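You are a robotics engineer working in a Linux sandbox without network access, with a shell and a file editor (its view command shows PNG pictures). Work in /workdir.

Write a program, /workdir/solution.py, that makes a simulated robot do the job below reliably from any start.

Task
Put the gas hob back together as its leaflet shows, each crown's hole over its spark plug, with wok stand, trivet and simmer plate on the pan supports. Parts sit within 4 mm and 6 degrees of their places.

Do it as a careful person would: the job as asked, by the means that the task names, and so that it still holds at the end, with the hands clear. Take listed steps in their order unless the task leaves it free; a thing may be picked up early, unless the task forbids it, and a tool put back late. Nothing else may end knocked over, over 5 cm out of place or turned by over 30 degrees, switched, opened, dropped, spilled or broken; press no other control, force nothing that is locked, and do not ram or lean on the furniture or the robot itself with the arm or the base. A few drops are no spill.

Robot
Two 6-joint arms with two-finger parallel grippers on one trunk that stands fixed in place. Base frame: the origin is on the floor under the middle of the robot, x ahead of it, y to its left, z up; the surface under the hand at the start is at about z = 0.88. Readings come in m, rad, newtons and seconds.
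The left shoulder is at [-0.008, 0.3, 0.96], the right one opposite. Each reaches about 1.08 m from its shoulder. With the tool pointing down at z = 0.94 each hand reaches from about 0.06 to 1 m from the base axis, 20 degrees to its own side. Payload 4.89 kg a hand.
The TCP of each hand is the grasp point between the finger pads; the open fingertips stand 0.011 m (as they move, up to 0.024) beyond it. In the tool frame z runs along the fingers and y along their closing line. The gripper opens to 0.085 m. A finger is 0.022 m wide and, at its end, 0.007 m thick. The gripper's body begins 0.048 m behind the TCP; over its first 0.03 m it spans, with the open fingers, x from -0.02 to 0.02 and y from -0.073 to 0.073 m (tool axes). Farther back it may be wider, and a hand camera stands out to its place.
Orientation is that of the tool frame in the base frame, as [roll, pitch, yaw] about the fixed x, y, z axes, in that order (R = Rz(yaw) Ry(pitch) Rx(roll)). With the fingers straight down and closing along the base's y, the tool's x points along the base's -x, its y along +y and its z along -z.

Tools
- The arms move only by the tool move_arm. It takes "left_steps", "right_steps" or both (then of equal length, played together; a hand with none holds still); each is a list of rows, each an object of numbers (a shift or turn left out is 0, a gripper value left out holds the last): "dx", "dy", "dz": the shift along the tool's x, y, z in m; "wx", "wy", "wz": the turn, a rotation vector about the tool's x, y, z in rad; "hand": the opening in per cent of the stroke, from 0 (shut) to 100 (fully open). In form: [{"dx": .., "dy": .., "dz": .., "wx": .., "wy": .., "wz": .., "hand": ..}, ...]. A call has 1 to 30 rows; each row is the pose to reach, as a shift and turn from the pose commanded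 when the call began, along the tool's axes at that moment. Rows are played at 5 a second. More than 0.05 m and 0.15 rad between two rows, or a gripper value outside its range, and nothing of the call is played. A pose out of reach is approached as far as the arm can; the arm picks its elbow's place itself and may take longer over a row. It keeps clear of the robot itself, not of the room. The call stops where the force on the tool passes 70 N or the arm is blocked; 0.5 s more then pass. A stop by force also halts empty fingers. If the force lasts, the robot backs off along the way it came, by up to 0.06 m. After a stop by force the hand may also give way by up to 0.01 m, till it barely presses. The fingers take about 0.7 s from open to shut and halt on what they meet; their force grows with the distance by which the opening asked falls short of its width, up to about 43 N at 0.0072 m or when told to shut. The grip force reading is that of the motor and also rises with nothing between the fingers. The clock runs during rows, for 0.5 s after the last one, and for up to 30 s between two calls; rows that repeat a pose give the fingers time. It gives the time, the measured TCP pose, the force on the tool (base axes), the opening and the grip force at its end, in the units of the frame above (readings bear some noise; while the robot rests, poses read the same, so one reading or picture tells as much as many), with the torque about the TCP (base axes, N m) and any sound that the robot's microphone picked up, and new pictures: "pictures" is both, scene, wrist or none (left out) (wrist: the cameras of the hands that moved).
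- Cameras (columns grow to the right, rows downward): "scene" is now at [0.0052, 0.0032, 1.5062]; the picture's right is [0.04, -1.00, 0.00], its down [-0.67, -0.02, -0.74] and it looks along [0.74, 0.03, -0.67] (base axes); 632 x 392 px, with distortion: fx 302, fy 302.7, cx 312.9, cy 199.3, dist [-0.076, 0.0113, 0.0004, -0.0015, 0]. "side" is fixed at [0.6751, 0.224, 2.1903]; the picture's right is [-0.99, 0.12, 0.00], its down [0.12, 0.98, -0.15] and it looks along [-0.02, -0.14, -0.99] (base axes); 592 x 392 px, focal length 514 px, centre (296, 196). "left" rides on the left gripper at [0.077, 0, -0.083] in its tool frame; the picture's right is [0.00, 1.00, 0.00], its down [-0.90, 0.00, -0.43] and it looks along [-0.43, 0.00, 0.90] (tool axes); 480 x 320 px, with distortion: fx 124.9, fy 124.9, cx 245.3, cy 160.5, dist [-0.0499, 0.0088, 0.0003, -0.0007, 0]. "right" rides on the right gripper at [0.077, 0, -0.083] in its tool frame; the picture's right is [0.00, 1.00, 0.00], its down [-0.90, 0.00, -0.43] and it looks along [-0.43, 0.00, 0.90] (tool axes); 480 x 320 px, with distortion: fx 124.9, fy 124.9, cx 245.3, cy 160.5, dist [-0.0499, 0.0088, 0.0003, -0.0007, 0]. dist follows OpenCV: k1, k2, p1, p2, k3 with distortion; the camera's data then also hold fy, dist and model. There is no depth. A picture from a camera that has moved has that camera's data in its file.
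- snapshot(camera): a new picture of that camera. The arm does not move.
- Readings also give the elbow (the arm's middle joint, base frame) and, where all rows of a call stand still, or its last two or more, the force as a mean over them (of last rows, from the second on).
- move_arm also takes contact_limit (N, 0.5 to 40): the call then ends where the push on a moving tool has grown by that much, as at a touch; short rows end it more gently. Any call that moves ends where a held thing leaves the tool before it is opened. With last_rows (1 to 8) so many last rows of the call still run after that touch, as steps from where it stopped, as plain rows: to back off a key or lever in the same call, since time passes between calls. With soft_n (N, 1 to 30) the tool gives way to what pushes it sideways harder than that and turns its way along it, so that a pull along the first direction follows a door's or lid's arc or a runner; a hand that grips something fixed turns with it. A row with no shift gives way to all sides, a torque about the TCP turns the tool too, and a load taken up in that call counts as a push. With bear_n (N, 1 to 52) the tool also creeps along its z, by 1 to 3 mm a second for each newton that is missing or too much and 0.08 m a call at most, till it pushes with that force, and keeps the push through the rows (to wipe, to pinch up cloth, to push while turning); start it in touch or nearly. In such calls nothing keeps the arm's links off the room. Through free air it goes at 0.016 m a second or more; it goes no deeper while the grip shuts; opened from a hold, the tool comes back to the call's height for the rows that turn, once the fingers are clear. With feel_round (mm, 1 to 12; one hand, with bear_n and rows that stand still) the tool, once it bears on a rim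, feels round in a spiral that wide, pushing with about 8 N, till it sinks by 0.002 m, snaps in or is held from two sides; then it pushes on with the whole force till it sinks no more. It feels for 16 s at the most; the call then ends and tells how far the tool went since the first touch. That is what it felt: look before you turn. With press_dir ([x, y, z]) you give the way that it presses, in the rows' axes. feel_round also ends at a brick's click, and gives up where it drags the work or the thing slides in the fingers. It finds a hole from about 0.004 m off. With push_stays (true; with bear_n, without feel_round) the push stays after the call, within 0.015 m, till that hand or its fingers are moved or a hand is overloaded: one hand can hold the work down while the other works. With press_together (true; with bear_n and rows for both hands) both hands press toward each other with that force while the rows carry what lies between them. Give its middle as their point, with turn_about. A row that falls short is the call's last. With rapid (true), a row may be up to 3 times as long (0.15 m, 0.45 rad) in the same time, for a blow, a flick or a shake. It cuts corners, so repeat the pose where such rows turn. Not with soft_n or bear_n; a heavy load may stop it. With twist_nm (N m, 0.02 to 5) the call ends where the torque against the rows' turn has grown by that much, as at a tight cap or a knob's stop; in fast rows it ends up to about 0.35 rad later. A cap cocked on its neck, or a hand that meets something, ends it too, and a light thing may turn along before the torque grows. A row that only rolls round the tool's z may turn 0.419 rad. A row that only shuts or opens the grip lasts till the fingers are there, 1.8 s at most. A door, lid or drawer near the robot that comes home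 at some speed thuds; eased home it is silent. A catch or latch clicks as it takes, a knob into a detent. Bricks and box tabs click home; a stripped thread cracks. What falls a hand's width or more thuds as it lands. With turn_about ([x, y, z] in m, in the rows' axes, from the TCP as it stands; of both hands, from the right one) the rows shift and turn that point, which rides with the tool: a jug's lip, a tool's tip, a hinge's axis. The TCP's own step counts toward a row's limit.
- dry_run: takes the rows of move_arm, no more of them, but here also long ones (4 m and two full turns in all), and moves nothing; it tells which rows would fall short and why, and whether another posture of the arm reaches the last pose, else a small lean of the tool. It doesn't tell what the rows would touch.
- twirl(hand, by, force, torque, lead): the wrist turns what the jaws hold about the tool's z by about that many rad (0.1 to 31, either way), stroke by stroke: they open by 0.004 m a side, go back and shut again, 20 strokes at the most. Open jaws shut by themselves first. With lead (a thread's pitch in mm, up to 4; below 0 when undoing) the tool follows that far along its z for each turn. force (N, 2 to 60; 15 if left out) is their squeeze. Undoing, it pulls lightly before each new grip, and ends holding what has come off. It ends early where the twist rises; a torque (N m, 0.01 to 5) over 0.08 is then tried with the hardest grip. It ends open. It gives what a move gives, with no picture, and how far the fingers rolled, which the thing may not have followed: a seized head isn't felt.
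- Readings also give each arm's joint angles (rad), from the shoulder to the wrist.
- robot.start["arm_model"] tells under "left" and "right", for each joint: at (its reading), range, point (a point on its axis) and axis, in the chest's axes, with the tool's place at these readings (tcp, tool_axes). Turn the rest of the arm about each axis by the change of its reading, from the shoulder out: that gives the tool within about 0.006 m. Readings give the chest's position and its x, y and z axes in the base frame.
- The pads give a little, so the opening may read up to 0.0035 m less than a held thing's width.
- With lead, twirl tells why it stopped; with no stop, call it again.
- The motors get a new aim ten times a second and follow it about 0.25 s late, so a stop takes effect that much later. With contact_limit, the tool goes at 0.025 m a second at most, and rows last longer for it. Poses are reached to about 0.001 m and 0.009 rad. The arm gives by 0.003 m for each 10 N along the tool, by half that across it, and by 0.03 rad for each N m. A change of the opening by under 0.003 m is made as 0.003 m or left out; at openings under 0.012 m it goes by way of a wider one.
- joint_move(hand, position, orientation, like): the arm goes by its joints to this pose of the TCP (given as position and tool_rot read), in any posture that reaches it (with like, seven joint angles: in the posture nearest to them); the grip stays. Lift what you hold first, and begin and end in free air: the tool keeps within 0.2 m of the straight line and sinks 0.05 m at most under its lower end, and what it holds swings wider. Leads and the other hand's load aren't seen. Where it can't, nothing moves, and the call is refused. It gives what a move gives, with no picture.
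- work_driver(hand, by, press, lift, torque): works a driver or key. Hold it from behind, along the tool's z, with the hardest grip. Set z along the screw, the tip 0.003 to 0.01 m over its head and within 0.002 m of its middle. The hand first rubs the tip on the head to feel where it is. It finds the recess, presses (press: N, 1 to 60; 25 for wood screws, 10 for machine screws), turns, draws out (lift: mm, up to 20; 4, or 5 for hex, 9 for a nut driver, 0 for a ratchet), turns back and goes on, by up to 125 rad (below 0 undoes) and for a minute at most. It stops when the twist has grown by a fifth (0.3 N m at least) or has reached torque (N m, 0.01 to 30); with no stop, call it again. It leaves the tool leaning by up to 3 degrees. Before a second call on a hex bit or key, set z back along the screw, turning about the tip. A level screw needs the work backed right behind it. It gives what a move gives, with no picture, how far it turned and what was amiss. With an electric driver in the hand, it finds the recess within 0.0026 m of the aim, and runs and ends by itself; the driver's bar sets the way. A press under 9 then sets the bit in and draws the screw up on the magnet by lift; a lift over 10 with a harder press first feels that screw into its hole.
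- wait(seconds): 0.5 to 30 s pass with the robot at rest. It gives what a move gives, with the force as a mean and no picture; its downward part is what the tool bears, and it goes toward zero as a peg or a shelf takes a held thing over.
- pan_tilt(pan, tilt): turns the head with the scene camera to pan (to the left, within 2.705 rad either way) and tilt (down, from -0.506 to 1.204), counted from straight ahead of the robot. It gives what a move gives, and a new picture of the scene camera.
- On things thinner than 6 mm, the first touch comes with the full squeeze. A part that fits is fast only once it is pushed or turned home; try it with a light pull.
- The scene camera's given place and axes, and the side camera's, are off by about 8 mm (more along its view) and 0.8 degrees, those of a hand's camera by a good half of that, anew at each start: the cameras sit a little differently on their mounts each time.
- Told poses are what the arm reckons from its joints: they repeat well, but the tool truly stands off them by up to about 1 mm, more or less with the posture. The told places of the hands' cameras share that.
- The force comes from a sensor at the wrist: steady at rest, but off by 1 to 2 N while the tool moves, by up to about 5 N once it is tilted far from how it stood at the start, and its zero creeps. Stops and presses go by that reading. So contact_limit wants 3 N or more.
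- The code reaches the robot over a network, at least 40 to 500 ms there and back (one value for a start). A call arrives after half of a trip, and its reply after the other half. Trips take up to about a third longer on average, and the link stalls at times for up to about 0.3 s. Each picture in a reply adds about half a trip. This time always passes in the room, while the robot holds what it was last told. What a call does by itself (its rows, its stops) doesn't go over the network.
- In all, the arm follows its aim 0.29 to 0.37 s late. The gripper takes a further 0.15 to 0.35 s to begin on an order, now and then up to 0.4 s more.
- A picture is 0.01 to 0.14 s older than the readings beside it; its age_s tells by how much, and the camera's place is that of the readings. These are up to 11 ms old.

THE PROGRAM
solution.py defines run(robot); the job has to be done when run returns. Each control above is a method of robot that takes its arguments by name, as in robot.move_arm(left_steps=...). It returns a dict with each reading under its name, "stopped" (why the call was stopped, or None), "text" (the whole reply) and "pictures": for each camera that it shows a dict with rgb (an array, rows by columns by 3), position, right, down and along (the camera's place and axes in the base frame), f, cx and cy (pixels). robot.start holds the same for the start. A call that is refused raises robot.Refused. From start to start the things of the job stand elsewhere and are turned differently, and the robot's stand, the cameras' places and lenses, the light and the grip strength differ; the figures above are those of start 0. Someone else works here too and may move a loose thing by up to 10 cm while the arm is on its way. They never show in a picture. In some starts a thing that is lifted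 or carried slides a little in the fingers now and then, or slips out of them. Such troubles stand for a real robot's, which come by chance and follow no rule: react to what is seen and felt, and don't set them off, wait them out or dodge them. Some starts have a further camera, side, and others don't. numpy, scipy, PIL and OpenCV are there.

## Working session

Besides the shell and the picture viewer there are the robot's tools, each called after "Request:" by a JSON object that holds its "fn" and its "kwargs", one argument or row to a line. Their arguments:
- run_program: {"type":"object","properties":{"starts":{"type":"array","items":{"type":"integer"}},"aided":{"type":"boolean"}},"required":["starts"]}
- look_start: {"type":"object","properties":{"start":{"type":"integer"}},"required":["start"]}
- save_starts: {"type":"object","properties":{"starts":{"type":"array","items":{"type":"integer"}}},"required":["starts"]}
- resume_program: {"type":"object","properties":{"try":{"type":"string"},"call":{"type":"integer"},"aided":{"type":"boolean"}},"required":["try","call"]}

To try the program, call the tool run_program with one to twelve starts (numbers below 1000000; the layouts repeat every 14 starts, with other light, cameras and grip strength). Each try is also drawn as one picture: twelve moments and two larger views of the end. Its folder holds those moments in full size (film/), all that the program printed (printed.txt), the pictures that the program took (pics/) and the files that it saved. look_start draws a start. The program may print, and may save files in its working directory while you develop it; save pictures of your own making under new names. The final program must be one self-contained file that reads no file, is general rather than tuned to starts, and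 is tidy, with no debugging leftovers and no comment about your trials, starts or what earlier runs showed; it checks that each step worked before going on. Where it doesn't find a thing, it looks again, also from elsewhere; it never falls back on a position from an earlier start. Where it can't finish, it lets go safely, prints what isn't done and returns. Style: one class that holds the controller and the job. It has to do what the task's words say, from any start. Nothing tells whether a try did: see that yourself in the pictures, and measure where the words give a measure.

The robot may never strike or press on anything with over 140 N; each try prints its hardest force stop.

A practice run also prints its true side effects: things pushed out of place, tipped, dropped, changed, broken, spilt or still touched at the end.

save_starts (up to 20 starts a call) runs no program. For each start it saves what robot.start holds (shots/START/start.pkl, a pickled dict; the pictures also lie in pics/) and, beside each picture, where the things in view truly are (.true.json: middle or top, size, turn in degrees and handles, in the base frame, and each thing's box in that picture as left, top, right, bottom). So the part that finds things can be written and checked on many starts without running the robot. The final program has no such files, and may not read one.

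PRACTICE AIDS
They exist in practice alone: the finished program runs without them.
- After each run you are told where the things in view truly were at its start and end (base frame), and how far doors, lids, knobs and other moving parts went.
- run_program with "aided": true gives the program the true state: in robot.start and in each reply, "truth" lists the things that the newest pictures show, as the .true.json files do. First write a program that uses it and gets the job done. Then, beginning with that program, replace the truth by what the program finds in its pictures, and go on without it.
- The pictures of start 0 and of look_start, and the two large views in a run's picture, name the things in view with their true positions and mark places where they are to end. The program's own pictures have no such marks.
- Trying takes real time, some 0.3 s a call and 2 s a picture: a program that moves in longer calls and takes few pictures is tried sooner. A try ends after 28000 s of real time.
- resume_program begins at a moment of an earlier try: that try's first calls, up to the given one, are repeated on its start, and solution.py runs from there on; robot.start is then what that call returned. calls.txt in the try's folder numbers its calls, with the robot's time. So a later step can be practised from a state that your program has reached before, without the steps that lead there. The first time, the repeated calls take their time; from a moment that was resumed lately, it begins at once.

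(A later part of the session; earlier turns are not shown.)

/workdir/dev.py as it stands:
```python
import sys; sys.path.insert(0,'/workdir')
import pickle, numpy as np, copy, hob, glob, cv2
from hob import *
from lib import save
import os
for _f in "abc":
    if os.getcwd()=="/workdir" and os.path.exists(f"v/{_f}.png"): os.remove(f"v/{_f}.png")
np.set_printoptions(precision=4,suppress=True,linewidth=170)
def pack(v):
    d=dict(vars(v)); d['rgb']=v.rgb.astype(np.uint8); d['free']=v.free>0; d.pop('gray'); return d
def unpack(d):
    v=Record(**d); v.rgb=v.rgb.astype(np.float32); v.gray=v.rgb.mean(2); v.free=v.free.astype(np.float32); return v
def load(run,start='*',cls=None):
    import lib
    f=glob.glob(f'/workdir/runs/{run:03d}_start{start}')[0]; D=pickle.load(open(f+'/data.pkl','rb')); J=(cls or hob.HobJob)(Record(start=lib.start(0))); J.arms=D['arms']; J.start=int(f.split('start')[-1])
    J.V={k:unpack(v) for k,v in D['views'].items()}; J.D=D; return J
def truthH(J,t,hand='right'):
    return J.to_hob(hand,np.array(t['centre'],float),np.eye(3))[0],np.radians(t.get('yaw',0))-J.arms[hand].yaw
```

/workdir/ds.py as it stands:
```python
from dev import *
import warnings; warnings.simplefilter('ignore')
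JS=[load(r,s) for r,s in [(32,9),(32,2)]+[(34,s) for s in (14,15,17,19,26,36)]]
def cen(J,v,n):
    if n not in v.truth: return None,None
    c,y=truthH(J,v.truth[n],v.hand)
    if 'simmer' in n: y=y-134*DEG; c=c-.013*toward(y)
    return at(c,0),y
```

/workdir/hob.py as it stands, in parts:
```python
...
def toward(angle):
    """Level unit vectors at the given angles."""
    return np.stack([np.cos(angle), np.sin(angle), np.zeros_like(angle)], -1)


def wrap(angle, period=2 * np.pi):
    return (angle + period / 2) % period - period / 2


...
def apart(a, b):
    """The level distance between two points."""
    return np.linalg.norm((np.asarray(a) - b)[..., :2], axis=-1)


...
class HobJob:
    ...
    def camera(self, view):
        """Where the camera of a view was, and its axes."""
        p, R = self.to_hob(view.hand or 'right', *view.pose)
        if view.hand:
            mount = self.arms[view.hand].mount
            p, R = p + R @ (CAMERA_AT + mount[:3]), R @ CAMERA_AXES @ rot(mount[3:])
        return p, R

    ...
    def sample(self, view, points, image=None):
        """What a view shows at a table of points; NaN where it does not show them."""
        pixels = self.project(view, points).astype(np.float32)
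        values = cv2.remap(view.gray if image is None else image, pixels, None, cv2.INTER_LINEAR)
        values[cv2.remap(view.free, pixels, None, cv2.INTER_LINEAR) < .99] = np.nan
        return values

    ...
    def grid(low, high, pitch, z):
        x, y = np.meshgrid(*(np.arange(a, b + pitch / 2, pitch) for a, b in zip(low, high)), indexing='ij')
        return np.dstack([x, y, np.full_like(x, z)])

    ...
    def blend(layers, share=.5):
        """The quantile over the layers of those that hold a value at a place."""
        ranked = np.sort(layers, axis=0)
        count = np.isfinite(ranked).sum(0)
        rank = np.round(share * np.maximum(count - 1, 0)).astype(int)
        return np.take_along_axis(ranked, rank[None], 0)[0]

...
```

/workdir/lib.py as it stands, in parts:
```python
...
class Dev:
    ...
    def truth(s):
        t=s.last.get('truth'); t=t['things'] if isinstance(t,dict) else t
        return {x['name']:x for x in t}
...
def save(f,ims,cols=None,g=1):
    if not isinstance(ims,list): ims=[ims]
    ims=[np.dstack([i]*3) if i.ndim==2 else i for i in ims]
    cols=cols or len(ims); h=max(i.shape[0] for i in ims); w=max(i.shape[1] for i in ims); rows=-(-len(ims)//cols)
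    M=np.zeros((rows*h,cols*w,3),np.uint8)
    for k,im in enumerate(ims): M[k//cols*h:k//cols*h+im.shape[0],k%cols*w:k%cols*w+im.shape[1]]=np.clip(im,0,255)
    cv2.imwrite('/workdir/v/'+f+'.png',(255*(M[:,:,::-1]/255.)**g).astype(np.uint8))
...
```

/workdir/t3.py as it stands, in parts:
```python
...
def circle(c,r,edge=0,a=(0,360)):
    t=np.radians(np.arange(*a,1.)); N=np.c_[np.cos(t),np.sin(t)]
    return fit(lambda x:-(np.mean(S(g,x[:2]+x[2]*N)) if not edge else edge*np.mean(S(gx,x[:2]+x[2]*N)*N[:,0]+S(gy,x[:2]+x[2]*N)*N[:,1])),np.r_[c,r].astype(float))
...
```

View /workdir/v/a.png

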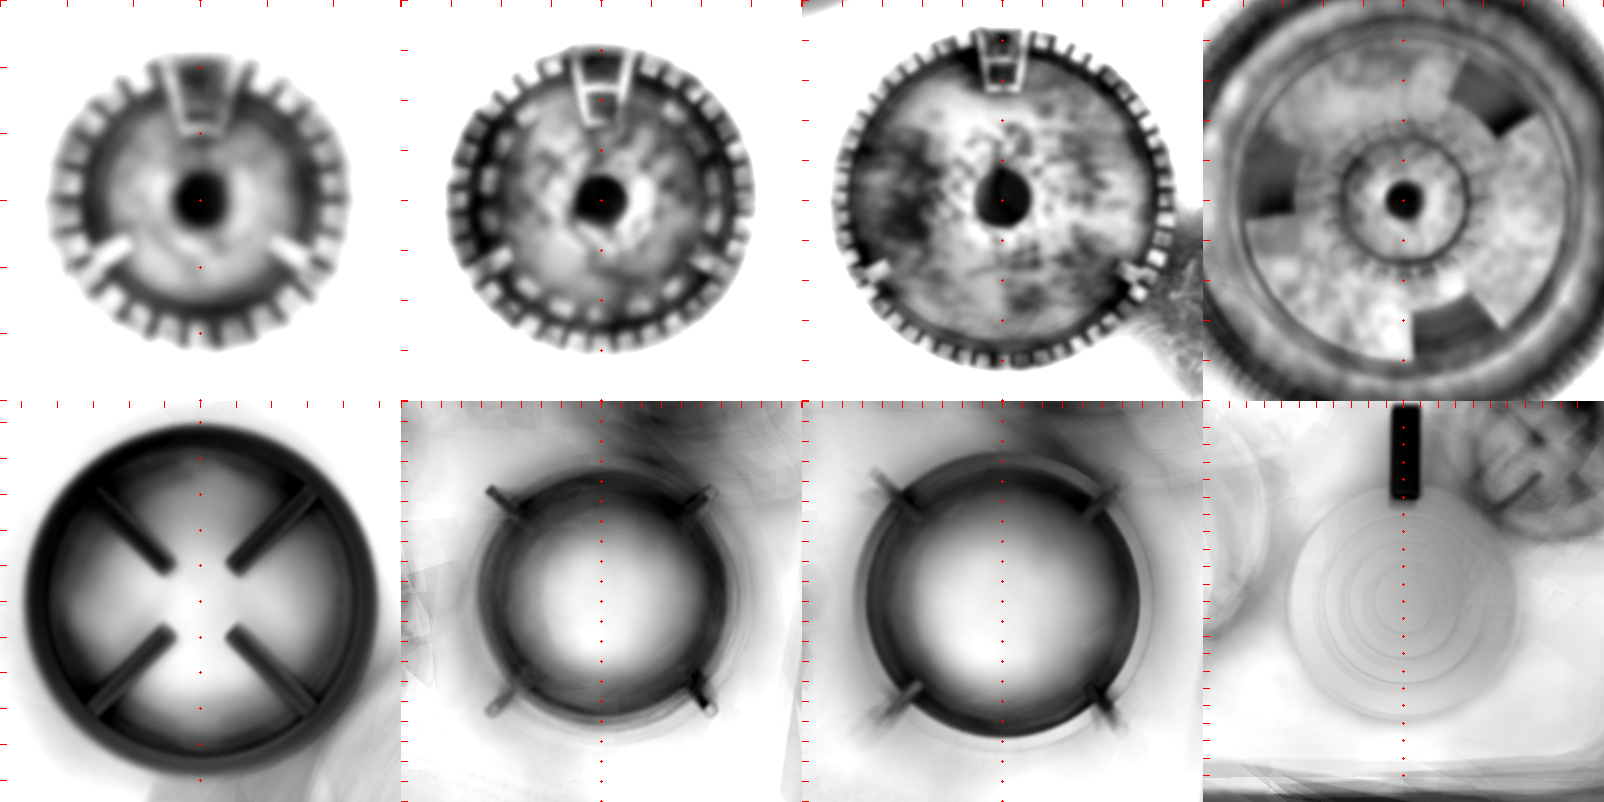

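```bash
cd /workdir && cat > t9.py <<'E'
from ds import *
from scipy.optimize import minimize
def notch(a,r0,r1,z,h): return [(a,r0,r1,z,.8,1),(-a,r0,r1,z,.8,1),(0,r1-7,r1,z,h,-1)]
M={'small burner crown':dict(rings=[(4.5,17.5,1),(14,16,-1),(18,19.5,1),(23.5,16,0)],bars=notch(15,11,21,19,3.5)+[(120,13,20,19,1.4,1),(-120,13,20,19,1.4,1)],sym=1),
'medium burner crown':dict(rings=[(5.5,15.5,1),(24.5,15,-1),(27,17.5,1),(32,14.5,0)],bars=notch(12,17,30,17.2,4.5)+[(120,22,28,17.2,1.6,1),(-120,22,28,17.2,1.6,1)],sym=1),
'large burner crown':dict(rings=[(7.5,16,1),(36.5,13,-1),(39,17.5,1),(44.5,13.5,0)],bars=notch(8,28,42,17.2,4.2)+[(120,34,40,17.2,1.8,1),(-120,34,40,17.2,1.8,1)],sym=1),
'wok burner crown':dict(rings=[(4.5,17,1),(16.5,22,1),(40.5,20,1),(56.5,22,1),(61.5,18.5,0)],bars=[(a,28,38,16,9.3,-1) for a in(80,200,320)],sym=3),
'brass trivet':dict(rings=[(50,14,0)],bars=[(a,14,40,15,2.6,0) for a in(45,135,225,315)],sym=4),
'wok stand':dict(rings=[(68.5,23.5,1),(76.7,22,0)],bars=[b for a in(45,135,225,315) for b in ((a,70,78,40,2.5,0),(a,60,68,29,2.5,0))],sym=4),
'simmer plate':dict(rings=[(19,12,-1),(21,12,1),(34,12,-1),(36,12,1),(49,12,-1),(51,12,1),(69.3,11,0)],bars=[(0,60,108,19,8.3,0)],sym=1),
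'small burner cap':dict(rings=[(26.3,1.5,1)],bars=[],sym=0),'wok burner ring':dict(rings=[(64.7,1.5,1),(32.8,3,-1)],bars=[],sym=0)}
def pairs(m):
    P=[];N=[];S=[];B=[]
    for r,z,s in m['rings']:
        u=toward(np.linspace(0,2*np.pi,int(12+r*1.2),endpoint=False)); P.append(u*r+z*UP); N.append(u); S+=[s]*len(u); B+=[0]*len(u)
    for a,r0,r1,z,h,s in m['bars']:
        u,t=toward(np.array([a,a+90])*DEG); r=np.linspace(r0,r1,10)[:,None]
        for side in(1,-1): P.append(u*r+z*UP+side*h*t); N.append(np.tile(side*t,(10,1))); S+=[-s]*10; B+=[1]*10
    P,N=np.vstack(P)/1e3,np.vstack(N)*.0009; return np.stack([P-N,P+N]),np.array(S),np.array(B,bool)
def score(J,V,mod,C,Y,sel=slice(None)):
    pp,S,B=mod; pp=pp[:,sel]; S=S[sel]; c,s=np.cos(Y)[:,None,None],np.sin(Y)[:,None,None]
    W=np.stack([c*pp[...,0]-s*pp[...,1],s*pp[...,0]+c*pp[...,1],pp[...,2]+0*c],-1)+C[:,None,None]; out=[]
    for v in V:
        I=J.sample(v,W.reshape(len(W),-1,3),v.tone).reshape(len(W),2,-1); d=I[:,1]-I[:,0]; d=d/np.sqrt(abs(d)+.03); out.append(np.where(S==0,abs(d),d*S))
    return np.nanmean(out,axis=(0,2))
def fit(J,V,m,c):
    mod=pairs(m); y=0;mg=0
    for span,pitch in((.006,.0015),(.0015,.0005)):
        C=J.grid(c[:2]-span,c[:2]+span,pitch,c[2]).reshape(-1,3); c=C[score(J,V,mod,C,np.zeros(len(C)),~mod[2]).argmax()]
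    if m['sym']:
        Y=np.arange(0,360/m['sym'],1.5)*DEG; s=score(J,V,mod,np.tile(c,(len(Y),1)),Y,mod[2]); y=Y[s.argmax()]; mg=s[abs(wrap(Y-y,2*np.pi/m['sym']))>.15].max()/s.max()
    for h in(.0006,.0003):
        G=np.stack(np.meshgrid(*[[-1,0,1]]*3),-1).reshape(-1,3)
        for it in range(4):
            s=score(J,V,mod,c+G*[h,h,0],y+G[:,2]*h/.03); g=G[s.argmax()]; c=c+g*[h,h,0]; y+=g[2]*h/.03
    return c,y,s.max(),mg
for n,m in M.items():
    R={1:[],3:[]}
    for J in JS:
        V=[v for k,v in J.V.items() if k.startswith(n) and n in v.truth and apart(J.camera(v)[0],cen(J,v,n)[0])<.1]
        if not V: continue
        c0,y0=cen(J,V[-1],n); V=[v for v in V if apart(cen(J,v,n)[0],c0)<.002]
        for v in V: v.tone=(v.rgb.min(2)/np.percentile(v.gray,85)).astype(np.float32)
        for key,W in [(3,V)]+[(1,[v]) for v in V]:
            c,y,s,mg=fit(J,W,m,c0+[.003,-.002,0]); R[key].append([*(c-c0)[:2]*1e3,wrap(y-y0,2*np.pi/max(m['sym'],1))/DEG*(m['sym']>0),s,mg])
    for key in(3,1):
        x=np.array(R[key]); print(n.ljust(20),key,'mean',x[:,:3].mean(0).round(1),'max',abs(x[:,:3]).max(0).round(1),'sd',x[:,:3].std(0).round(1),'score',x[:,3].min().round(2),x[:,3].max().round(2),'2nd',np.sort(x[:,4])[-3:].round(2))
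E
time python t9.py
```

```text
small burner crown   3 mean [ 0.2 -0.1  0.3] max [0.5 0.8 0.8] sd [0.3 0.4 0.3] score 0.31 0.39 2nd [0.51 0.59 0.6 ]
small burner crown   1 mean [ 0.1 -0.1  0.1] max [0.5 1.1 1.5] sd [0.3 0.4 0.6] score 0.27 0.43 2nd [0.73 0.78 0.8 ]
medium burner crown  3 mean [-0.   0.3 -0. ] max [0.8 1.  0.5] sd [0.4 0.4 0.4] score 0.27 0.42 2nd [0.56 0.59 0.61]
medium burner crown  1 mean [-0.1  0.3 -0.1] max [1.  1.  0.7] sd [0.4 0.4 0.3] score 0.27 0.44 2nd [0.67 0.71 0.84]
large burner crown   3 mean [-0.3 -0.   0.2] max [0.8 1.  0.8] sd [0.3 0.4 0.3] score 0.28 0.39 2nd [0.47 0.48 0.51]
large burner crown   1 mean [-0.3 -0.1  0.1] max [1.  1.2 0.8] sd [0.3 0.5 0.4] score 0.24 0.45 2nd [0.78 0.82 0.84]
wok burner crown     3 mean [-0.1  0.1  0.1] max [0.8 1.3 0.7] sd [0.4 0.6 0.4] score 0.32 0.41 2nd [0.17 0.2  0.21]
wok burner crown     1 mean [-0.1  0.1  0.1] max [0.8 1.5 1.4] sd [0.4 0.5 0.6] score 0.27 0.46 2nd [0.3  0.3  0.45]
brass trivet         3 mean [0.1 0.1 0. ] max [1.  0.8 0.7] sd [0.4 0.4 0.4] score 0.38 0.49 2nd [0.56 0.56 0.59]
brass trivet         1 mean [ 0.   0.  -0.3] max [1.1 1.3 1.6] sd [0.5 0.5 0.7] score 0.34 0.55 2nd [0.66 0.66 0.68]
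wok stand            3 mean [-0.1  0.2 -0. ] max [0.5 1.5 0.7] sd [0.3 0.6 0.4] score 0.22 0.29 2nd [0.31 0.35 0.36]
wok stand            1 mean [-0.2  0.1 -0.1] max [0.8 1.5 0.9] sd [0.3 0.5 0.4] score 0.21 0.33 2nd [0.51 0.54 0.6 ]
simmer plate         3 mean [ 0.3  0.1 -0.7] max [0.8 0.5 1. ] sd [0.3 0.3 0.3] score 0.12 0.24 2nd [0.47 0.53 0.6 ]
simmer plate         1 mean [ 0.3  0.1 23. ] max [  1.    0.8 147.1] sd [ 0.4  0.3 50.2] score 0.1 0.29 2nd [nan nan nan]
small burner cap     3 mean [-0.3  0.3  0. ] max [0.5 0.8 0. ] sd [0.2 0.4 0. ] score 0.58 0.64 2nd [0. 0. 0.]
small burner cap     1 mean [-0.3  0.2  0. ] max [0.7 1.  0. ] sd [0.2 0.4 0. ] score 0.56 0.7 2nd [0. 0. 0.]
wok burner ring      3 mean [ 0.1 -0.   0. ] max [0.5 1.  0. ] sd [0.4 0.5 0. ] score 0.46 0.53 2nd [0. 0. 0.]
wok burner ring      1 mean [0.1 0.  0. ] max [0.7 1.  0. ] sd [0.4 0.6 0. ] score 0.44 0.57 2nd [0. 0. 0.]
real	0m11.971s
user	0m9.749s
sys	0m2.190s
```

```bash
cd /workdir && cat > t4.py <<'E'
from ds import *
from scipy.signal import fftconvolve
cap=lambda r:[(0,r-3,0,.2)]
P={'wok burner ring':([(64,2),(33.3,2)],[(0,28,.75,2),(38,60,0,.2)]),'large burner cap':([(48.7,2)],cap(49)),'medium burner cap':([(36.3,2)],cap(36)),'small burner cap':([(25.8,2)],cap(26)),'wok centre cap':([(22.5,2)],cap(22)),
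'small burner crown':([(23.2,14)],[(0,4,0,.36),(7,19,.3,.6)]),'medium burner crown':([(32,14)],[(0,4,0,.36),(8,28,.3,.6)]),'large burner crown':([(44,14)],[(0,4,0,.36),(10,40,.3,.6)]),'wok burner crown':([(61.5,14)],[(0,57,.35,.65)]),
'brass trivet':([(50,14)],[(0,12,.6,2),(44,49,0,.45)]),'wok stand':([(68.5,22),(76.7,22)],[(0,40,.8,2),(60,68,.4,.72)]),'simmer plate':([(69.3,11)],[(0,55,.7,1.05),(55,66,.7,1.05)])}
pitch=.002
def fields(J,V,z):
    g=J.grid((-.5,.25),(.33,.85),pitch,z/1e3); F=[];L=[]
    for v in V:
        im=J.sample(v,g,v.rgb); im=(im/np.nanpercentile(im.reshape(-1,3),65,axis=0)).min(2); L.append(im)
        gx,gy=np.gradient(cv2.GaussianBlur(im,(5,5),.7)); c=gx+1j*gy; m=abs(c); top=np.maximum(cv2.dilate(np.nan_to_num(m),np.ones((5,5))),.02); F.append((c/top)**2*(m/top)**2)
    F=np.array(F); n=np.isfinite(F).sum(0)
    return g,np.nansum(F,0)/np.maximum(n,1),np.nan_to_num(J.blend(np.array(L)))
R={n:[] for n in P}
for J in JS[:1]+JS[2:]:
    V=[v for k,v in J.V.items() if k.startswith('sur')]; T={}
    C={z:fields(J,V,z) for z in {p[0][0][1] for p in P.values()}}; done=[]
    for n,(rings,bands) in P.items():
        g,F,L=C[rings[0][1]]; k=J.grid((-.08,-.08),(.08,.08),pitch,0); kk=k[...,0]+1j*k[...,1]; w=sum(np.exp(-.5*((abs(kk)-r/1e3)/.001)**2) for r,z in rings); w/=w.sum(); r=max(rings)[0]/1e3
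        S=fftconvolve(F,w*np.exp(-2j*np.angle(kk)),'same').real; c=[cen(J,v,n)[0] for v in V if n in v.truth][-1]
        tones=[]
        for a,b,lo,hi in bands:
            w=(abs(kk)*1e3>=a)&(abs(kk)*1e3<=b); t=fftconvolve(L,w/w.sum(),'same'); S-=2*abs(t-np.clip(t,lo,hi)); tones.append(t)
        for q,rq in done: S[apart(g,q)<rq+r-.01]=-1
        done.append((c,r))
        d=apart(g,c); i=np.unravel_index(np.where(d<.008,S,-9).argmax(),S.shape); j=np.unravel_index(np.where(d>.02,S,-9).argmax(),S.shape)
        R[n].append([S[i],S[j],d[i]*1e3,d[j]*1e3]+[t[i] for t in tones])
for n,x in R.items():
    x=np.array(x); print(n.ljust(20),x[:,0].round(2),x[:,1].round(2),'err',x[:,2].max().round(1),x[:,3].round(),[(t.min().round(2).item(),t.max().round(2).item()) for t in x[:,4:].T])
E
python t4.py
```

```text
wok burner ring      [0.59 0.45 0.62 0.53 0.5  0.57 0.57] [-0.05 -0.04 -0.05 -0.1  -0.04 -0.07 -0.04] err 1.4 [630. 150. 180.  96. 154. 144. 161.] [(0.91, 1.03), (0.05, 0.1)]
large burner cap     [0.63 0.51 0.62 0.64 0.63 0.63 0.63] [0.11 0.11 0.12 0.12 0.09 0.12 0.11] err 2.3 [355. 535. 227. 202. 228. 465. 227.] [(0.03, 0.08)]
medium burner cap    [0.58 0.46 0.58 0.62 0.52 0.6  0.58] [0.16 0.14 0.18 0.15 0.14 0.15 0.17] err 1.3 [285. 282. 281. 285. 282. 282. 281.] [(0.03, 0.07)]
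small burner cap     [0.7  0.49 0.68 0.61 0.67 0.69 0.69] [0.22 0.25 0.23 0.26 0.25 0.2  0.21] err 1.1 [339. 237. 338. 276. 232. 339. 339.] [(0.06, 0.11)]
wok centre cap       [0.59 0.46 0.73 0.59 0.57 0.61 0.65] [0.25 0.2  0.25 0.22 0.2  0.21 0.23] err 1.2 [402. 207. 346. 197. 208. 390. 397.] [(0.06, 0.19)]
small burner crown   [0.56 0.47 0.58 0.54 0.5  0.46 0.48] [0.2  0.18 0.24 0.17 0.17 0.21 0.17] err 2.2 [354. 379. 346. 260. 378. 504. 364.] [(0.21, 0.32), (0.39, 0.44)]
medium burner crown  [0.5  0.42 0.5  0.44 0.48 0.47 0.46] [0.14 0.15 0.2  0.16 0.16 0.16 0.16] err 2.0 [117.  27.  20. 250.  20. 149. 145.] [(0.12, 0.26), (0.36, 0.4)]
large burner crown   [0.44 0.39 0.5  0.44 0.43 0.41 0.44] [0.2  0.15 0.18 0.18 0.15 0.19 0.18] err 1.5 [187. 206.  87. 186.  81. 191.  83.] [(0.11, 0.21), (0.38, 0.43)]
wok burner crown     [0.31 0.36 0.35 0.48 0.41 0.35 0.37] [0.24 0.25 0.22 0.22 0.25 0.23 0.22] err 3.1 [321. 309.  20.  22. 290. 287. 327.] [(0.46, 0.52)]
brass trivet         [0.45 0.43 0.41 0.36 0.46 0.39 0.44] [0.09 0.07 0.08 0.06 0.09 0.13 0.07] err 2.5 [541. 557. 180. 571. 486. 579. 520.] [(0.75, 1.01), (0.39, 0.47)]
wok stand            [0.29 0.22 0.25 0.27 0.26 0.2  0.26] [0.21 0.14 0.24 0.16 0.11 0.2  0.19] err 1.9 [ 29. 523.  21.  20. 442. 499. 493.] [(0.79, 1.04), (0.58, 0.75)]
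simmer plate         [0.36 0.34 0.38 0.34 0.35 0.39 0.4 ] [0.13 0.15 0.16 0.16 0.13 0.17 0.21] err 1.5 [500. 589. 641. 609. 578. 571. 585.] [(0.78, 0.98), (0.77, 0.95)]
```

```bash
cd /workdir && cat runs/024_start0/solution.py | cut -c1-260; cat runs/024_start0/printed.txt | cut -c1-170 | head -60
```

```text
import sys,os; sys.path.insert(0,'/workdir')
from lib import *
def run(robot):
    d=Dev(robot); h='right'; T={x['name']:x for x in robot.snapshot(camera=h)['truth']}
    def st(tag,name,h='right'):
        L=d.last; t=d.truth().get(name) or T1(d,name,h) or {}; print(tag,L[h+'_position'],L[h+'_grip_width'],L[h+'_ft_force'],t.get('centre'),t.get('yaw'),t.get('tilt')); return t
    name='wok burner ring'; c=np.array(T[name]['centre'])+B0; b=burner('wok')+[0,-.0005,0]; w=.03
    yaw=rad(-90); R=down(yaw); o=U(rad(180))*.0505; z=.8805+ext(w)
    d.go(h,at(c+o,.97),R,hand=pct(.042)); d.go(h,at(c+o,z+.012),R); d.go(h,at(c+o,z),R,step=.003,contact_limit=4); st('r_at',name); d.grip(h,pct(w-.006)); st('r_shut',name); d.snap(h,'r_shut')
    d.go(h,at(c+o,.93),R,step=.006); st('r_up',name); d.go(h,at(c+o,.965),R,step=.02); d.go(h,at(b+o,.965),R,step=.03); st('r_over',name); hi=z+.04
    for off in (0,.002,.004,.007,-.002,-.004):
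        q=b+o+U(rad(90))*off; d.go(h,at(q,hi),R,step=.01); d.go(h,at(q,hi-.025),R,step=.002,contact_limit=3); st(f'ring{off}',name); d.go(h,at(q,hi),R,step=.01)
    q=b+o; d.go(h,at(q,hi),R); d.go(h,at(q,hi-.025),R,step=.002,contact_limit=3); d.grip(h,pct(w+.008)); d.go(h,at(q,.98),R); d.snap(h,'e_ring'); st('r_end',name)
    def cap(name,w,yaw,bn,offs,top):
        c=np.array(T[name]['centre'])+B0; R=down(rad(yaw)); b=burner(bn)+[0,-.0005,0]
        d.go(h,at(c,.98),R,hand=pct(w+.007)); d.go(h,at(c,.91),R); p=at(c,.8805+ext(w)); d.go(h,p,R,step=.004); d.go(h,p,R); d.grip(h,pct(w-.004)); st('c_shut',name)
        d.go(h,at(c,.92),R,step=.006); d.go(h,at(c,.96),R,step=.02); d.go(h,at(b,.96),R,step=.03); st('c_over',name); hi=top+ext(w)+.008
        for off in offs:
            q=b+U(rad(yaw+90))*off; d.go(h,at(q,hi),R,step=.01); d.go(h,at(q,hi-.025),R,step=.002,contact_limit=3); st(f'cap{off}',name); d.go(h,at(q,hi),R,step=.01)
        d.go(h,at(b,hi),R); d.go(h,at(b,hi-.025),R,step=.002,contact_limit=3); d.grip(h,pct(w+.008)); d.go(h,at(b,.97),R); d.snap(h,'e_'+bn); st('c_end',name)
    cap('wok centre cap',.0465,-20,'wok',(0,.002,.004,-.002,-.004),.915)
    name='large burner cap'; c=np.array(T[name]['centre'])+B0; R=down(rad(-90)); w=.05; edge=-.1015+.0006; back=np.sqrt(.0497**2-(w/2)**2)+.011; z=.881+ext(w)
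    d.go(h,[c[0],c[1]+back+.003,.96],R,hand=pct(w)); d.go(h,[c[0],c[1]+back+.003,z+.01],R); d.go(h,[c[0],c[1]+back+.003,z],R,step=.004); d.go(h,[c[0],edge+.0497+back-.006,z],R,step=.004,contact_limit=5); t=st('pushed',name)
    d.go(h,d.pose(h)[0]+[0,.004,.05],R); d.snap(h,'pushed')
r_at [0.564, -0.0259, 0.9046] 0.0423 [0.3, -0.3, 0.3] [0.615, -0.028, 0.883] -90.0 0
r_shut [0.5641, -0.0259, 0.9048] 0.0324 [0.2, 0.6, -0.4] [0.614, -0.027, 0.883] -89.0 0
r_up [0.5635, -0.0275, 0.9297] 0.0324 [0.0, -0.3, -2.4] [0.613, -0.028, 0.908] -89.0 1
r_over [0.6045, -0.2263, 0.9644] 0.0324 [-0.6, -1.0, -2.0] [0.654, -0.227, 0.943] -89.0 0
ring0 [0.6051, -0.2263, 0.938] 0.0324 [-0.3, 0.2, -2.1] [0.655, -0.227, 0.916] -89.0 0
ring0.002 [0.6048, -0.2247, 0.9394] 0.0324 [-0.1, -0.4, -1.7] [0.654, -0.226, 0.917] -89.0 0
ring0.004 [0.6043, -0.2219, 0.9396] 0.0324 [0.2, -0.5, -2.1] [0.654, -0.223, 0.918] -89.0 1
ring0.007 [0.6042, -0.2189, 0.9396] 0.0324 [0.3, -0.5, -1.9] [0.653, -0.219, 0.918] -88.0 1
ring-0.002 [0.6047, -0.2277, 0.9387] 0.0324 [0.2, -0.1, -2.0] [0.654, -0.228, 0.917] -89.0 0
ring-0.004 [0.6046, -0.2297, 0.9395] 0.0324 [-0.1, -0.4, -1.6] [0.654, -0.231, 0.918] -89.0 0
r_end [0.605, -0.2255, 0.98] 0.0375 [-0.1, -0.9, -0.6] [0.655, -0.227, 0.917] -88.0 1
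c_shut [0.6124, 0.0616, 0.9022] 0.0465 [-0.1, 0.0, -0.2] [0.612, 0.061, 0.882] -92.0 0
c_over [0.6546, -0.2261, 0.9592] 0.0459 [-0.5, 0.4, -0.9] [0.654, -0.227, 0.938] -90.0 0
cap0 [0.6555, -0.2262, 0.9383] 0.0459 [0.2, 0.2, 0.7] [0.654, -0.227, 0.917] -90.0 0
cap0.002 [0.6563, -0.2238, 0.9381] 0.0459 [0.0, -0.2, 0.7] [0.655, -0.224, 0.917] -90.0 0
cap0.004 [0.6568, -0.2226, 0.9403] 0.0459 [-0.5, 0.5, 0.6] [0.656, -0.223, 0.919] -90.0 0
cap-0.002 [0.6539, -0.2284, 0.9382] 0.0459 [-0.2, -0.5, -0.3] [0.653, -0.229, 0.917] -90.0 0
cap-0.004 [0.6543, -0.23, 0.9411] 0.0459 [-0.1, -0.4, 0.9] [0.653, -0.231, 0.92] -89.0 1
c_end [0.6551, -0.2258, 0.9697] 0.0552 [0.6, -0.4, -0.2] [0.654, -0.227, 0.916] -89.0 3
pushed [0.7362, 0.002, 0.902] 0.0504 [-0.1, 2.1, -0.3] [0.737, -0.052, 0.882] -90.0 0
```

```bash
cd /workdir && cat > t8.py <<'E'
from ds import *
B=dict(wok=(-.0751,.1633,31,113),medium=(.1258,.1505,26.5,-28),large=(.1236,-.162,37,-21),small=(-.077,-.1625,18,-15.6)); ims=[]
for n,(x,y,r,a) in B.items():
    for J in JS:
        for k,v in J.V.items():
            if k.startswith('b'+n) and (n in('large','small') or J.start in(9,2,15,17,36)):
                g=J.grid((x-.05,y-.05),(x+.05,y+.05),.1/240,.018); im=np.nan_to_num(J.sample(v,g,v.rgb))[::-1,::-1].astype(np.uint8).copy()
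                cv2.circle(im,(int(120-2.4*r*np.sin(a*DEG)),int(120-2.4*r*np.cos(a*DEG))),14,(255,0,0)); cv2.drawMarker(im,(120,120),(255,0,0),0,8); cv2.putText(im,f'{n} {J.start}',(2,12),0,.45,(255,255,0)); ims.append(im)
save('a',ims,5,.65)
for J in JS[:5]:
    print(J.start,[int(np.nanpercentile(J.sample(v,J.table[::4,::4])[J.worktop[::4,::4]],65)) for k,v in J.V.items() if k[:3] in('cal','sur')])
E
python t8.py
```

```text
9 [190, 187, 203, 211, 203, 193, 193, 190, 211, 213, 190, 213, 198, 209]
2 [184, 166, 175, 166, 188, 181, 183, 184, 190, 161, 164, 182, 175, 184, 191, 186, 166, 192, 180, 178]
14 [191, 180, 181, 172, 181, 194, 179, 174, 219, 195, 184, 168]
15 [147, 157, 154, 170, 169, 172, 167, 162, 168, 169, 165, 158]
17 [134, 140, 141, 156, 163, 149, 155, 155, 166, 156, 146, 149]
```

View /workdir/v/a.png

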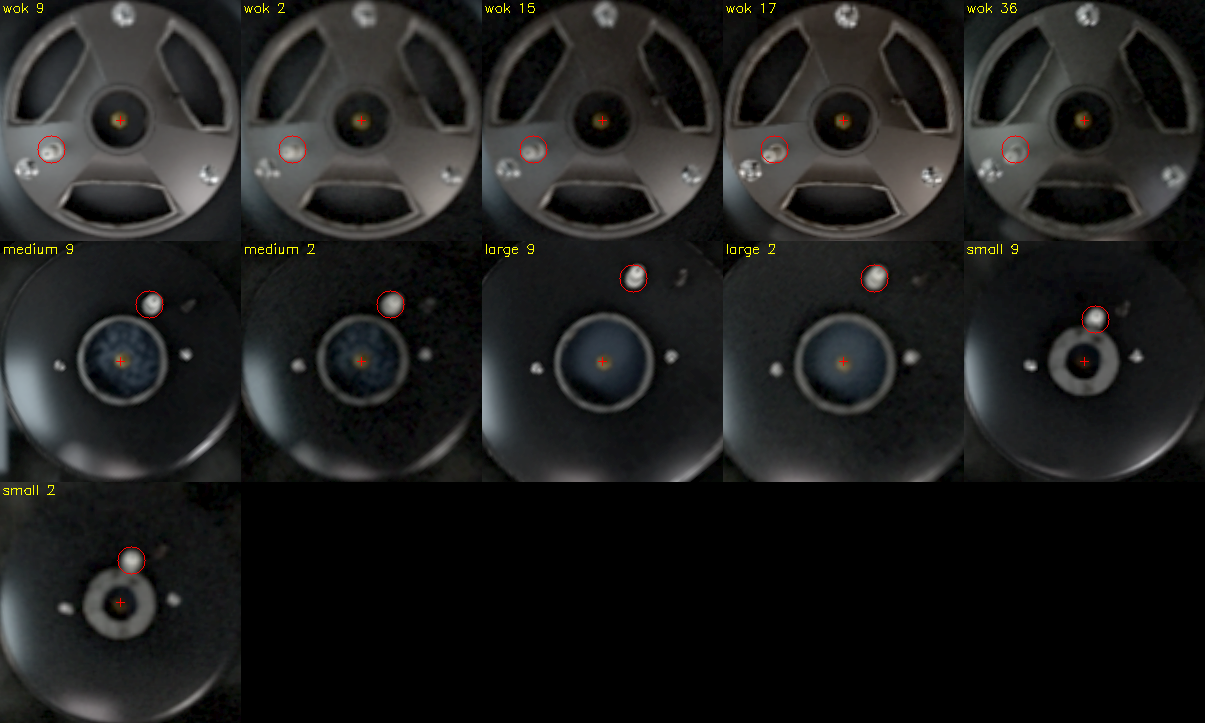

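```bash
cd /workdir
cat > t8.py <<'E'
from ds import *
ims=[]
for J in JS[:2]:
    V=[v for k,v in J.V.items() if k.startswith('sup')]; ims+=[V[0].rgb,V[1].rgb]
    c,y=truthH(J,V[0].truth['left pan support']); a=14*DEG; n=np.array([np.cos(a),0,-np.sin(a)]); u=np.array([np.sin(a),0,np.cos(a)])
    g=J.grid((-.24,-.45),(.24,.19),.0012,0); P=c-.015*n+g[...,:1]*u+g[...,1:2]*[0,1,0]
    im=np.nan_to_num(J.blend(np.array([J.sample(v,P,v.rgb) for v in V])))[::-1,::-1]; ims.append(im); print(c,truthH(J,V[2].truth['right pan support'])[0])
save('a',ims,3)
E
python t8.py
```

```text
[0.301  0.1097 0.1962] [ 0.2999 -0.171   0.1972]
[0.3003 0.1101 0.1968] [ 0.3001 -0.1709  0.1978]
```

View /workdir/v/a.png

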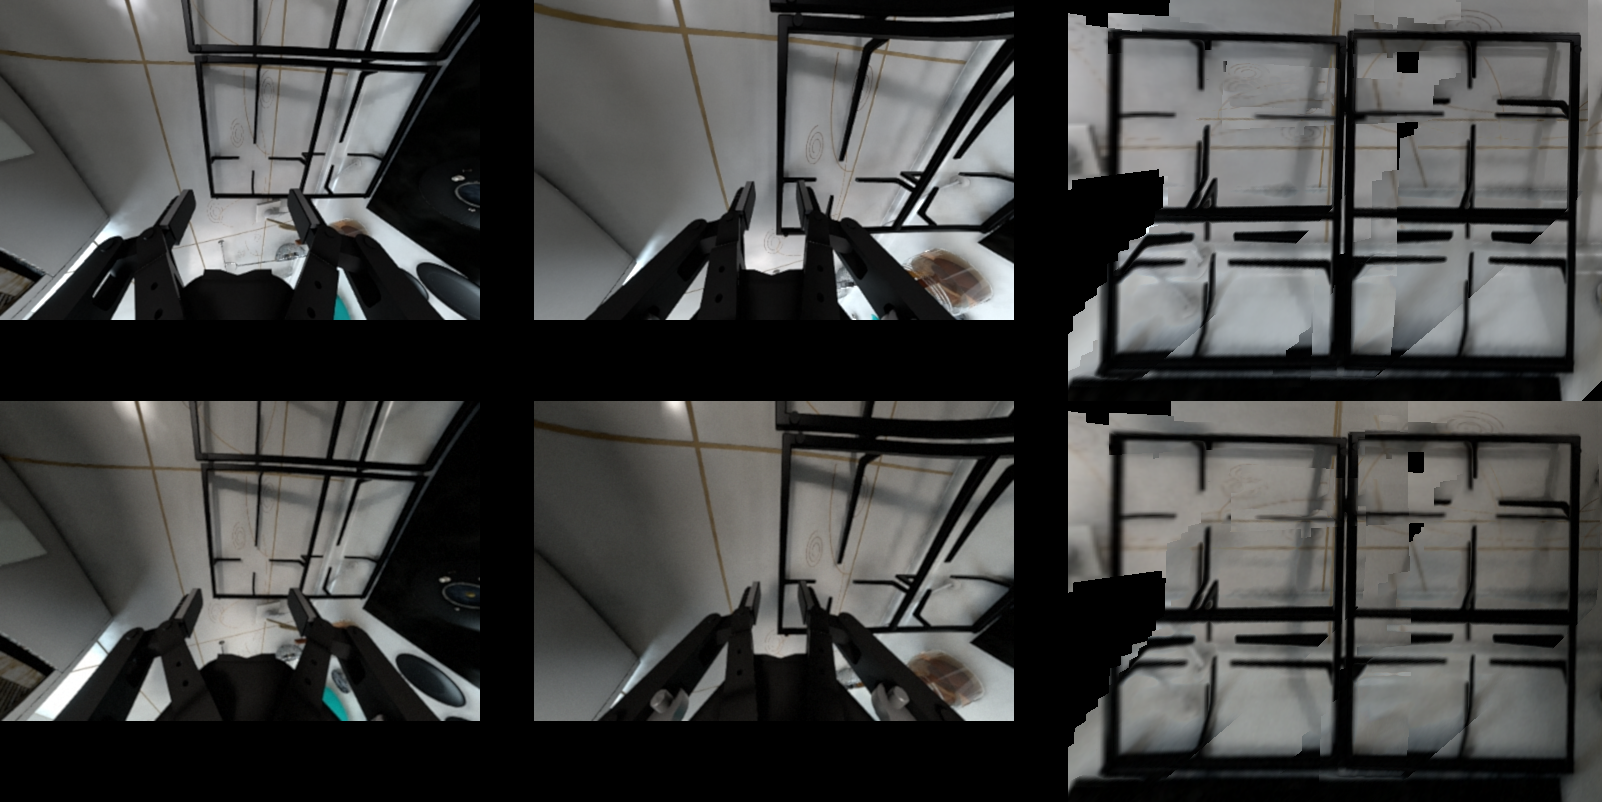

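```bash
cd /workdir && cut -c1-130 runs/031_start0/printed.txt | head -50; echo; cut -c1-130 runs/029_start0/printed.txt | head -40
```

```text
shut [1.0615, -0.2849, 1.2714] 0.0096 [-2.2, 2.7, -3.0] [1.032, -0.28, 1.077] -88.0 104
ph90 [0.9672, -0.2854, 1.2831] 0.0105 [0.2, 2.3, -11.8] [0.96, -0.283, 1.086] -89.0 97
ph45 [0.6849, -0.2851, 1.1807] 0.0132 [-1.8, 1.5, -6.8] [0.827, -0.284, 1.047] -90.0 47
ph14 [0.5779, -0.285, 0.9968] 0.0096 [-1.8, 1.9, -7.5] [0.767, -0.284, 0.959] -90.0 16
ph3 [0.5737, -0.2851, 0.9269] 0.0108 [-4.2, 0.7, -5.7] [0.771, -0.284, 0.93] -90.0 7
down [0.575, -0.285, 0.9124] 0.0105 [-3.6, 1.8, -2.9] [0.772, -0.284, 0.923] -90.0 4
landed [0.573, -0.2857, 0.978] 0.0216 [0.5, 0.5, 0.3] [0.77, -0.284, 0.912] -90.0 1
pinch [0.8019, -0.2472, 0.9438] 0.0069 [0.6, -2.4, 0.1] [0.77, -0.283, 0.912] -90.0 1
free [0.8021, -0.2471, 0.9795] 0.0297 [0.5, 0.1, -0.8] [0.77, -0.283, 0.912] -90.0 1
pinch [0.7881, -0.2731, 0.9131] 0.0087 [-1.0, 1.8, 0.1] [0.772, -0.283, 0.912] -90.0 1
lift [0.7885, -0.2733, 0.9193] 0.0093 [-1.5, 4.2, -15.3] [0.772, -0.283, 0.918] -91.0 1
shift [0.771, -0.258, 0.9246] 0.0087 [0.1, -0.1, -14.4] [0.754, -0.267, 0.924] -92.0 1
set [0.7705, -0.2572, 0.9104] 0.0087 [2.3, 0.6, -11.8] [0.754, -0.266, 0.91] -91.0 0
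free [0.7703, -0.2572, 0.9794] 0.0303 [0.3, 1.0, -0.4] [0.754, -0.266, 0.909] -91.0 0
short right [ 0.7   -0.537  1.25 ] [ 0.729 -0.418  1.136] head pan, tilt: [-0.4, 0.651]
short right [ 0.97  -0.537  1.297] [ 0.731 -0.421  1.138] head pan, tilt: [-0.4, 0.651]
short right [ 0.895 -0.479  1.206] [ 0.735 -0.423  1.141] head pan, tilt: [-0.4, 0.651]
short right [ 0.897 -0.48   1.208] [ 0.739 -0.427  1.142] head pan, tilt: [-0.4, 0.651]
short right [ 0.899 -0.482  1.208] [ 0.742 -0.43   1.144] head pan, tilt: [-0.4, 0.651]
short right [ 0.901 -0.483  1.209] [ 0.745 -0.432  1.145] head pan, tilt: [-0.4, 0.651]
short right [ 0.902 -0.485  1.21 ] [ 0.748 -0.434  1.146] head pan, tilt: [-0.4, 0.651]
short right [ 0.904 -0.485  1.21 ] [ 0.751 -0.436  1.148] head pan, tilt: [-0.4, 0.651]
short right [ 0.905 -0.487  1.211] [ 0.754 -0.438  1.149] head pan, tilt: [-0.4, 0.651]
short right [ 0.906 -0.488  1.212] [ 0.757 -0.44   1.15 ] head pan, tilt: [-0.4, 0.651]
short right [ 0.908 -0.489  1.212] [ 0.76  -0.443  1.151] head pan, tilt: [-0.4, 0.651]
short right [ 0.909 -0.49   1.213] [ 0.762 -0.444  1.153] head pan, tilt: [-0.4, 0.651]
short right [ 0.911 -0.491  1.214] [ 0.765 -0.447  1.154] head pan, tilt: [-0.4, 0.651]
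short right [ 0.912 -0.492  1.214] [ 0.767 -0.449  1.156] head pan, tilt: [-0.4, 0.651]
short right [ 0.913 -0.493  1.215] [ 0.77  -0.451  1.157] head pan, tilt: [-0.4, 0.651]
short right [ 0.915 -0.494  1.216] [ 0.773 -0.454  1.158] head pan, tilt: [-0.4, 0.651]
short right [ 0.916 -0.496  1.216] [ 0.776 -0.455  1.159] head pan, tilt: [-0.4, 0.651]
short right [ 0.918 -0.496  1.217] [ 0.778 -0.457  1.161] head pan, tilt: [-0.4, 0.651]
short right [ 0.919 -0.497  1.218] [ 0.781 -0.46   1.162] head pan, tilt: [-0.4, 0.651]
short right [ 0.92  -0.499  1.218] [ 0.784 -0.462  1.164] head pan, tilt: [-0.4, 0.651]
short right [ 0.922 -0.5    1.219] [ 0.787 -0.465  1.165] head pan, tilt: [-0.4, 0.651]
short right [ 0.923 -0.501  1.22 ] [ 0.789 -0.467  1.166] head pan, tilt: [-0.4, 0.651]
short right [ 1.059 -0.537  1.274] [ 0.792 -0.469  1.168] head pan, tilt: [-0.4, 0.651]
shut [0.7917, -0.4682, 1.1677] 0.0 [-0.9, -0.1, -1.5] [1.03, -0.562, 1.078] -84.0 104
Traceback (most recent call last):
  File "solution.py", line 30, in run
    path(d,h,[pose(ph0+(ph-ph0)*k/5,th0+(th-th0)*k/5) for k in range(1,6)]); ph0,th0=ph,th
    ~~~~^^^^^^^^^^^^^^^^^^^^^^^^^^^^^^^^^^^^^^^^^^^^^^^^^^^^^^^^^^^^^^^^^^^
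  File "/workdir/lib.py", line 147, in path
    d.last=d.r.move_arm(**{h+'_steps':rows},**kw)
           ~~~~~~~~~~~~^^^^^^^^^^^^^^^^^^^^^^^^^^

wedge [0.7918, 0.0928, 0.9066] 0.0864 [-5.9, -3.6, 29.6] [0.795, 0.094, 0.889] -153.0 0
touch [0.8577, -0.5506, 0.9177] 0.0864 [0.2, 0.3, 1.0] [0.855, -0.552, 0.9] -21.0 0
felt [0.8625, -0.5499, 0.9172] 0.0855 [1.2, -0.3, 7.1] [0.853, -0.551, 0.9] -20.0 0
l_end [0.888, -0.5514, 0.9704] 0.0852 [-0.1, 0.7, 0.5] [0.855, -0.552, 0.9] -19.0 0
pre [0.7364, 0.0433, 1.0012] 0.0504 [-0.9, 0.9, -0.4] [0.738, -0.013, 0.882] -90.0 0
pushed [0.7324, 0.0016, 0.9024] 0.0504 [0.3, 1.2, -0.1] [0.733, -0.053, 0.882] -87.0 0
floor [0.7322, -0.0078, 0.9074] 0.0279 [-0.2, 1.0, 0.7] [0.733, -0.053, 0.882] -87.0 0
side [0.7322, -0.0116, 0.9072] 0.0285 [-0.4, 1.8, 0.0] [0.733, -0.053, 0.882] -87.0 0
press [0.7316, -0.0119, 0.9073] 0.0291 [-0.5, 8.3, -0.3] [0.732, -0.053, 0.882] -86.0 0
th6 [0.7325, -0.0123, 0.9174] 0.0291 [-0.3, 8.5, -0.7] [0.733, -0.053, 0.887] -87.0 6
th15 [0.7324, -0.0151, 0.9331] 0.0291 [-1.0, 8.6, 1.1] [0.733, -0.054, 0.895] -86.0 15
th30 [0.7331, -0.0294, 0.9558] 0.0291 [0.0, 8.9, 3.7] [0.733, -0.058, 0.907] -85.0 31
th45 [0.7323, -0.0488, 0.9731] 0.0291 [-0.9, 5.0, 4.5] [0.733, -0.066, 0.917] -83.0 46
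th60 [0.7326, -0.0734, 0.9854] 0.0288 [-0.5, 4.1, 6.3] [0.733, -0.077, 0.924] -80.0 62
th75 [0.7335, -0.1003, 0.9907] 0.0285 [-0.4, 0.6, 3.0] [0.734, -0.088, 0.929] -72.0 77
th85 [0.7334, -0.119, 0.9899] 0.0285 [-0.2, -0.5, 1.8] [0.734, -0.097, 0.929] -36.0 87
th92 [0.7331, -0.1313, 0.9877] 0.0285 [-0.6, -0.1, 3.5] [0.734, -0.103, 0.929] 40.0 94
th100 [0.7333, -0.1449, 0.9854] 0.0285 [-0.8, -0.5, 1.3] [0.734, -0.109, 0.929] 70.0 102
free [0.7331, -0.1444, 0.9904] 0.0285 [-0.9, -1.1, -0.3] [0.731, -0.119, 0.925] 74.0 118
astride [0.7318, -0.1218, 0.9773] 0.0285 [0.9, -0.2, -0.2] [0.731, -0.115, 0.926] 71.0 113
pinch [0.732, -0.122, 0.9775] 0.0045 [1.0, -0.3, 0.3] [0.731, -0.109, 0.928] 64.0 106
up [0.7322, -0.1218, 1.0266] 0.0045 [0.1, -0.5, -2.3] [0.732, -0.11, 0.977] 62.0 105
over [0.8316, -0.5168, 0.9835] 0.0045 [0.4, 2.7, -2.5] [0.857, -0.556, 0.96] -46.0 27
[-0.079, 0.752, 0.0, 1.564, 3.255, 2.347, -1.096]
touch [0.8298, -0.5173, 0.9487] 0.0045 [0.4, 1.9, -1.4] [0.856, -0.556, 0.926] -46.0 26
open [0.8299, -0.5174, 0.9486] 0.0201 [0.6, 2.0, -1.8] [0.856, -0.558, 0.923] -47.0 20
r0.036 [0.8233, -0.5065, 0.9394] 0.0201 [0.7, 2.3, -1.2] [0.856, -0.557, 0.917] -47.0 11
r0.043 [0.8188, -0.5004, 0.9361] 0.0201 [0.6, 2.0, -0.6] [0.857, -0.558, 0.911] -48.0 2
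r0.047 [0.8171, -0.4988, 0.931] 0.0201 [1.0, 2.4, -0.2] [0.857, -0.558, 0.911] -48.0 2
STOP right stopped in row 4 (right hand): the arm was blocked (forearm on something ou [ 0.8135 -0.4969  0.9311] [0.1, 1.5, -0.6]
r0.056 [0.8135, -0.4969, 0.9311] 0.0201 [0.1, 1.5, -0.6] [0.857, -0.558, 0.911] -48.0 2
STOP right stopped in row 7 (right hand): the arm was blocked; the commanded pose is n [ 0.8068 -0.4842  0.9322] [0.9, 1.2, -0.4]
r0.07 [0.8068, -0.4842, 0.9322] 0.0201 [0.9, 1.2, -0.4] [0.857, -0.558, 0.911] -48.0 2
end [0.8236, -0.5514, 0.9996] 0.0852 [0.2, 0.2, -0.7] [0.857, -0.558, 0.911] -48.0 2
crown [0.8236, -0.5514, 0.9996] 0.0852 [0.2, 0.2, -0.7] [0.854, -0.551, 0.9] -20.0 0
```

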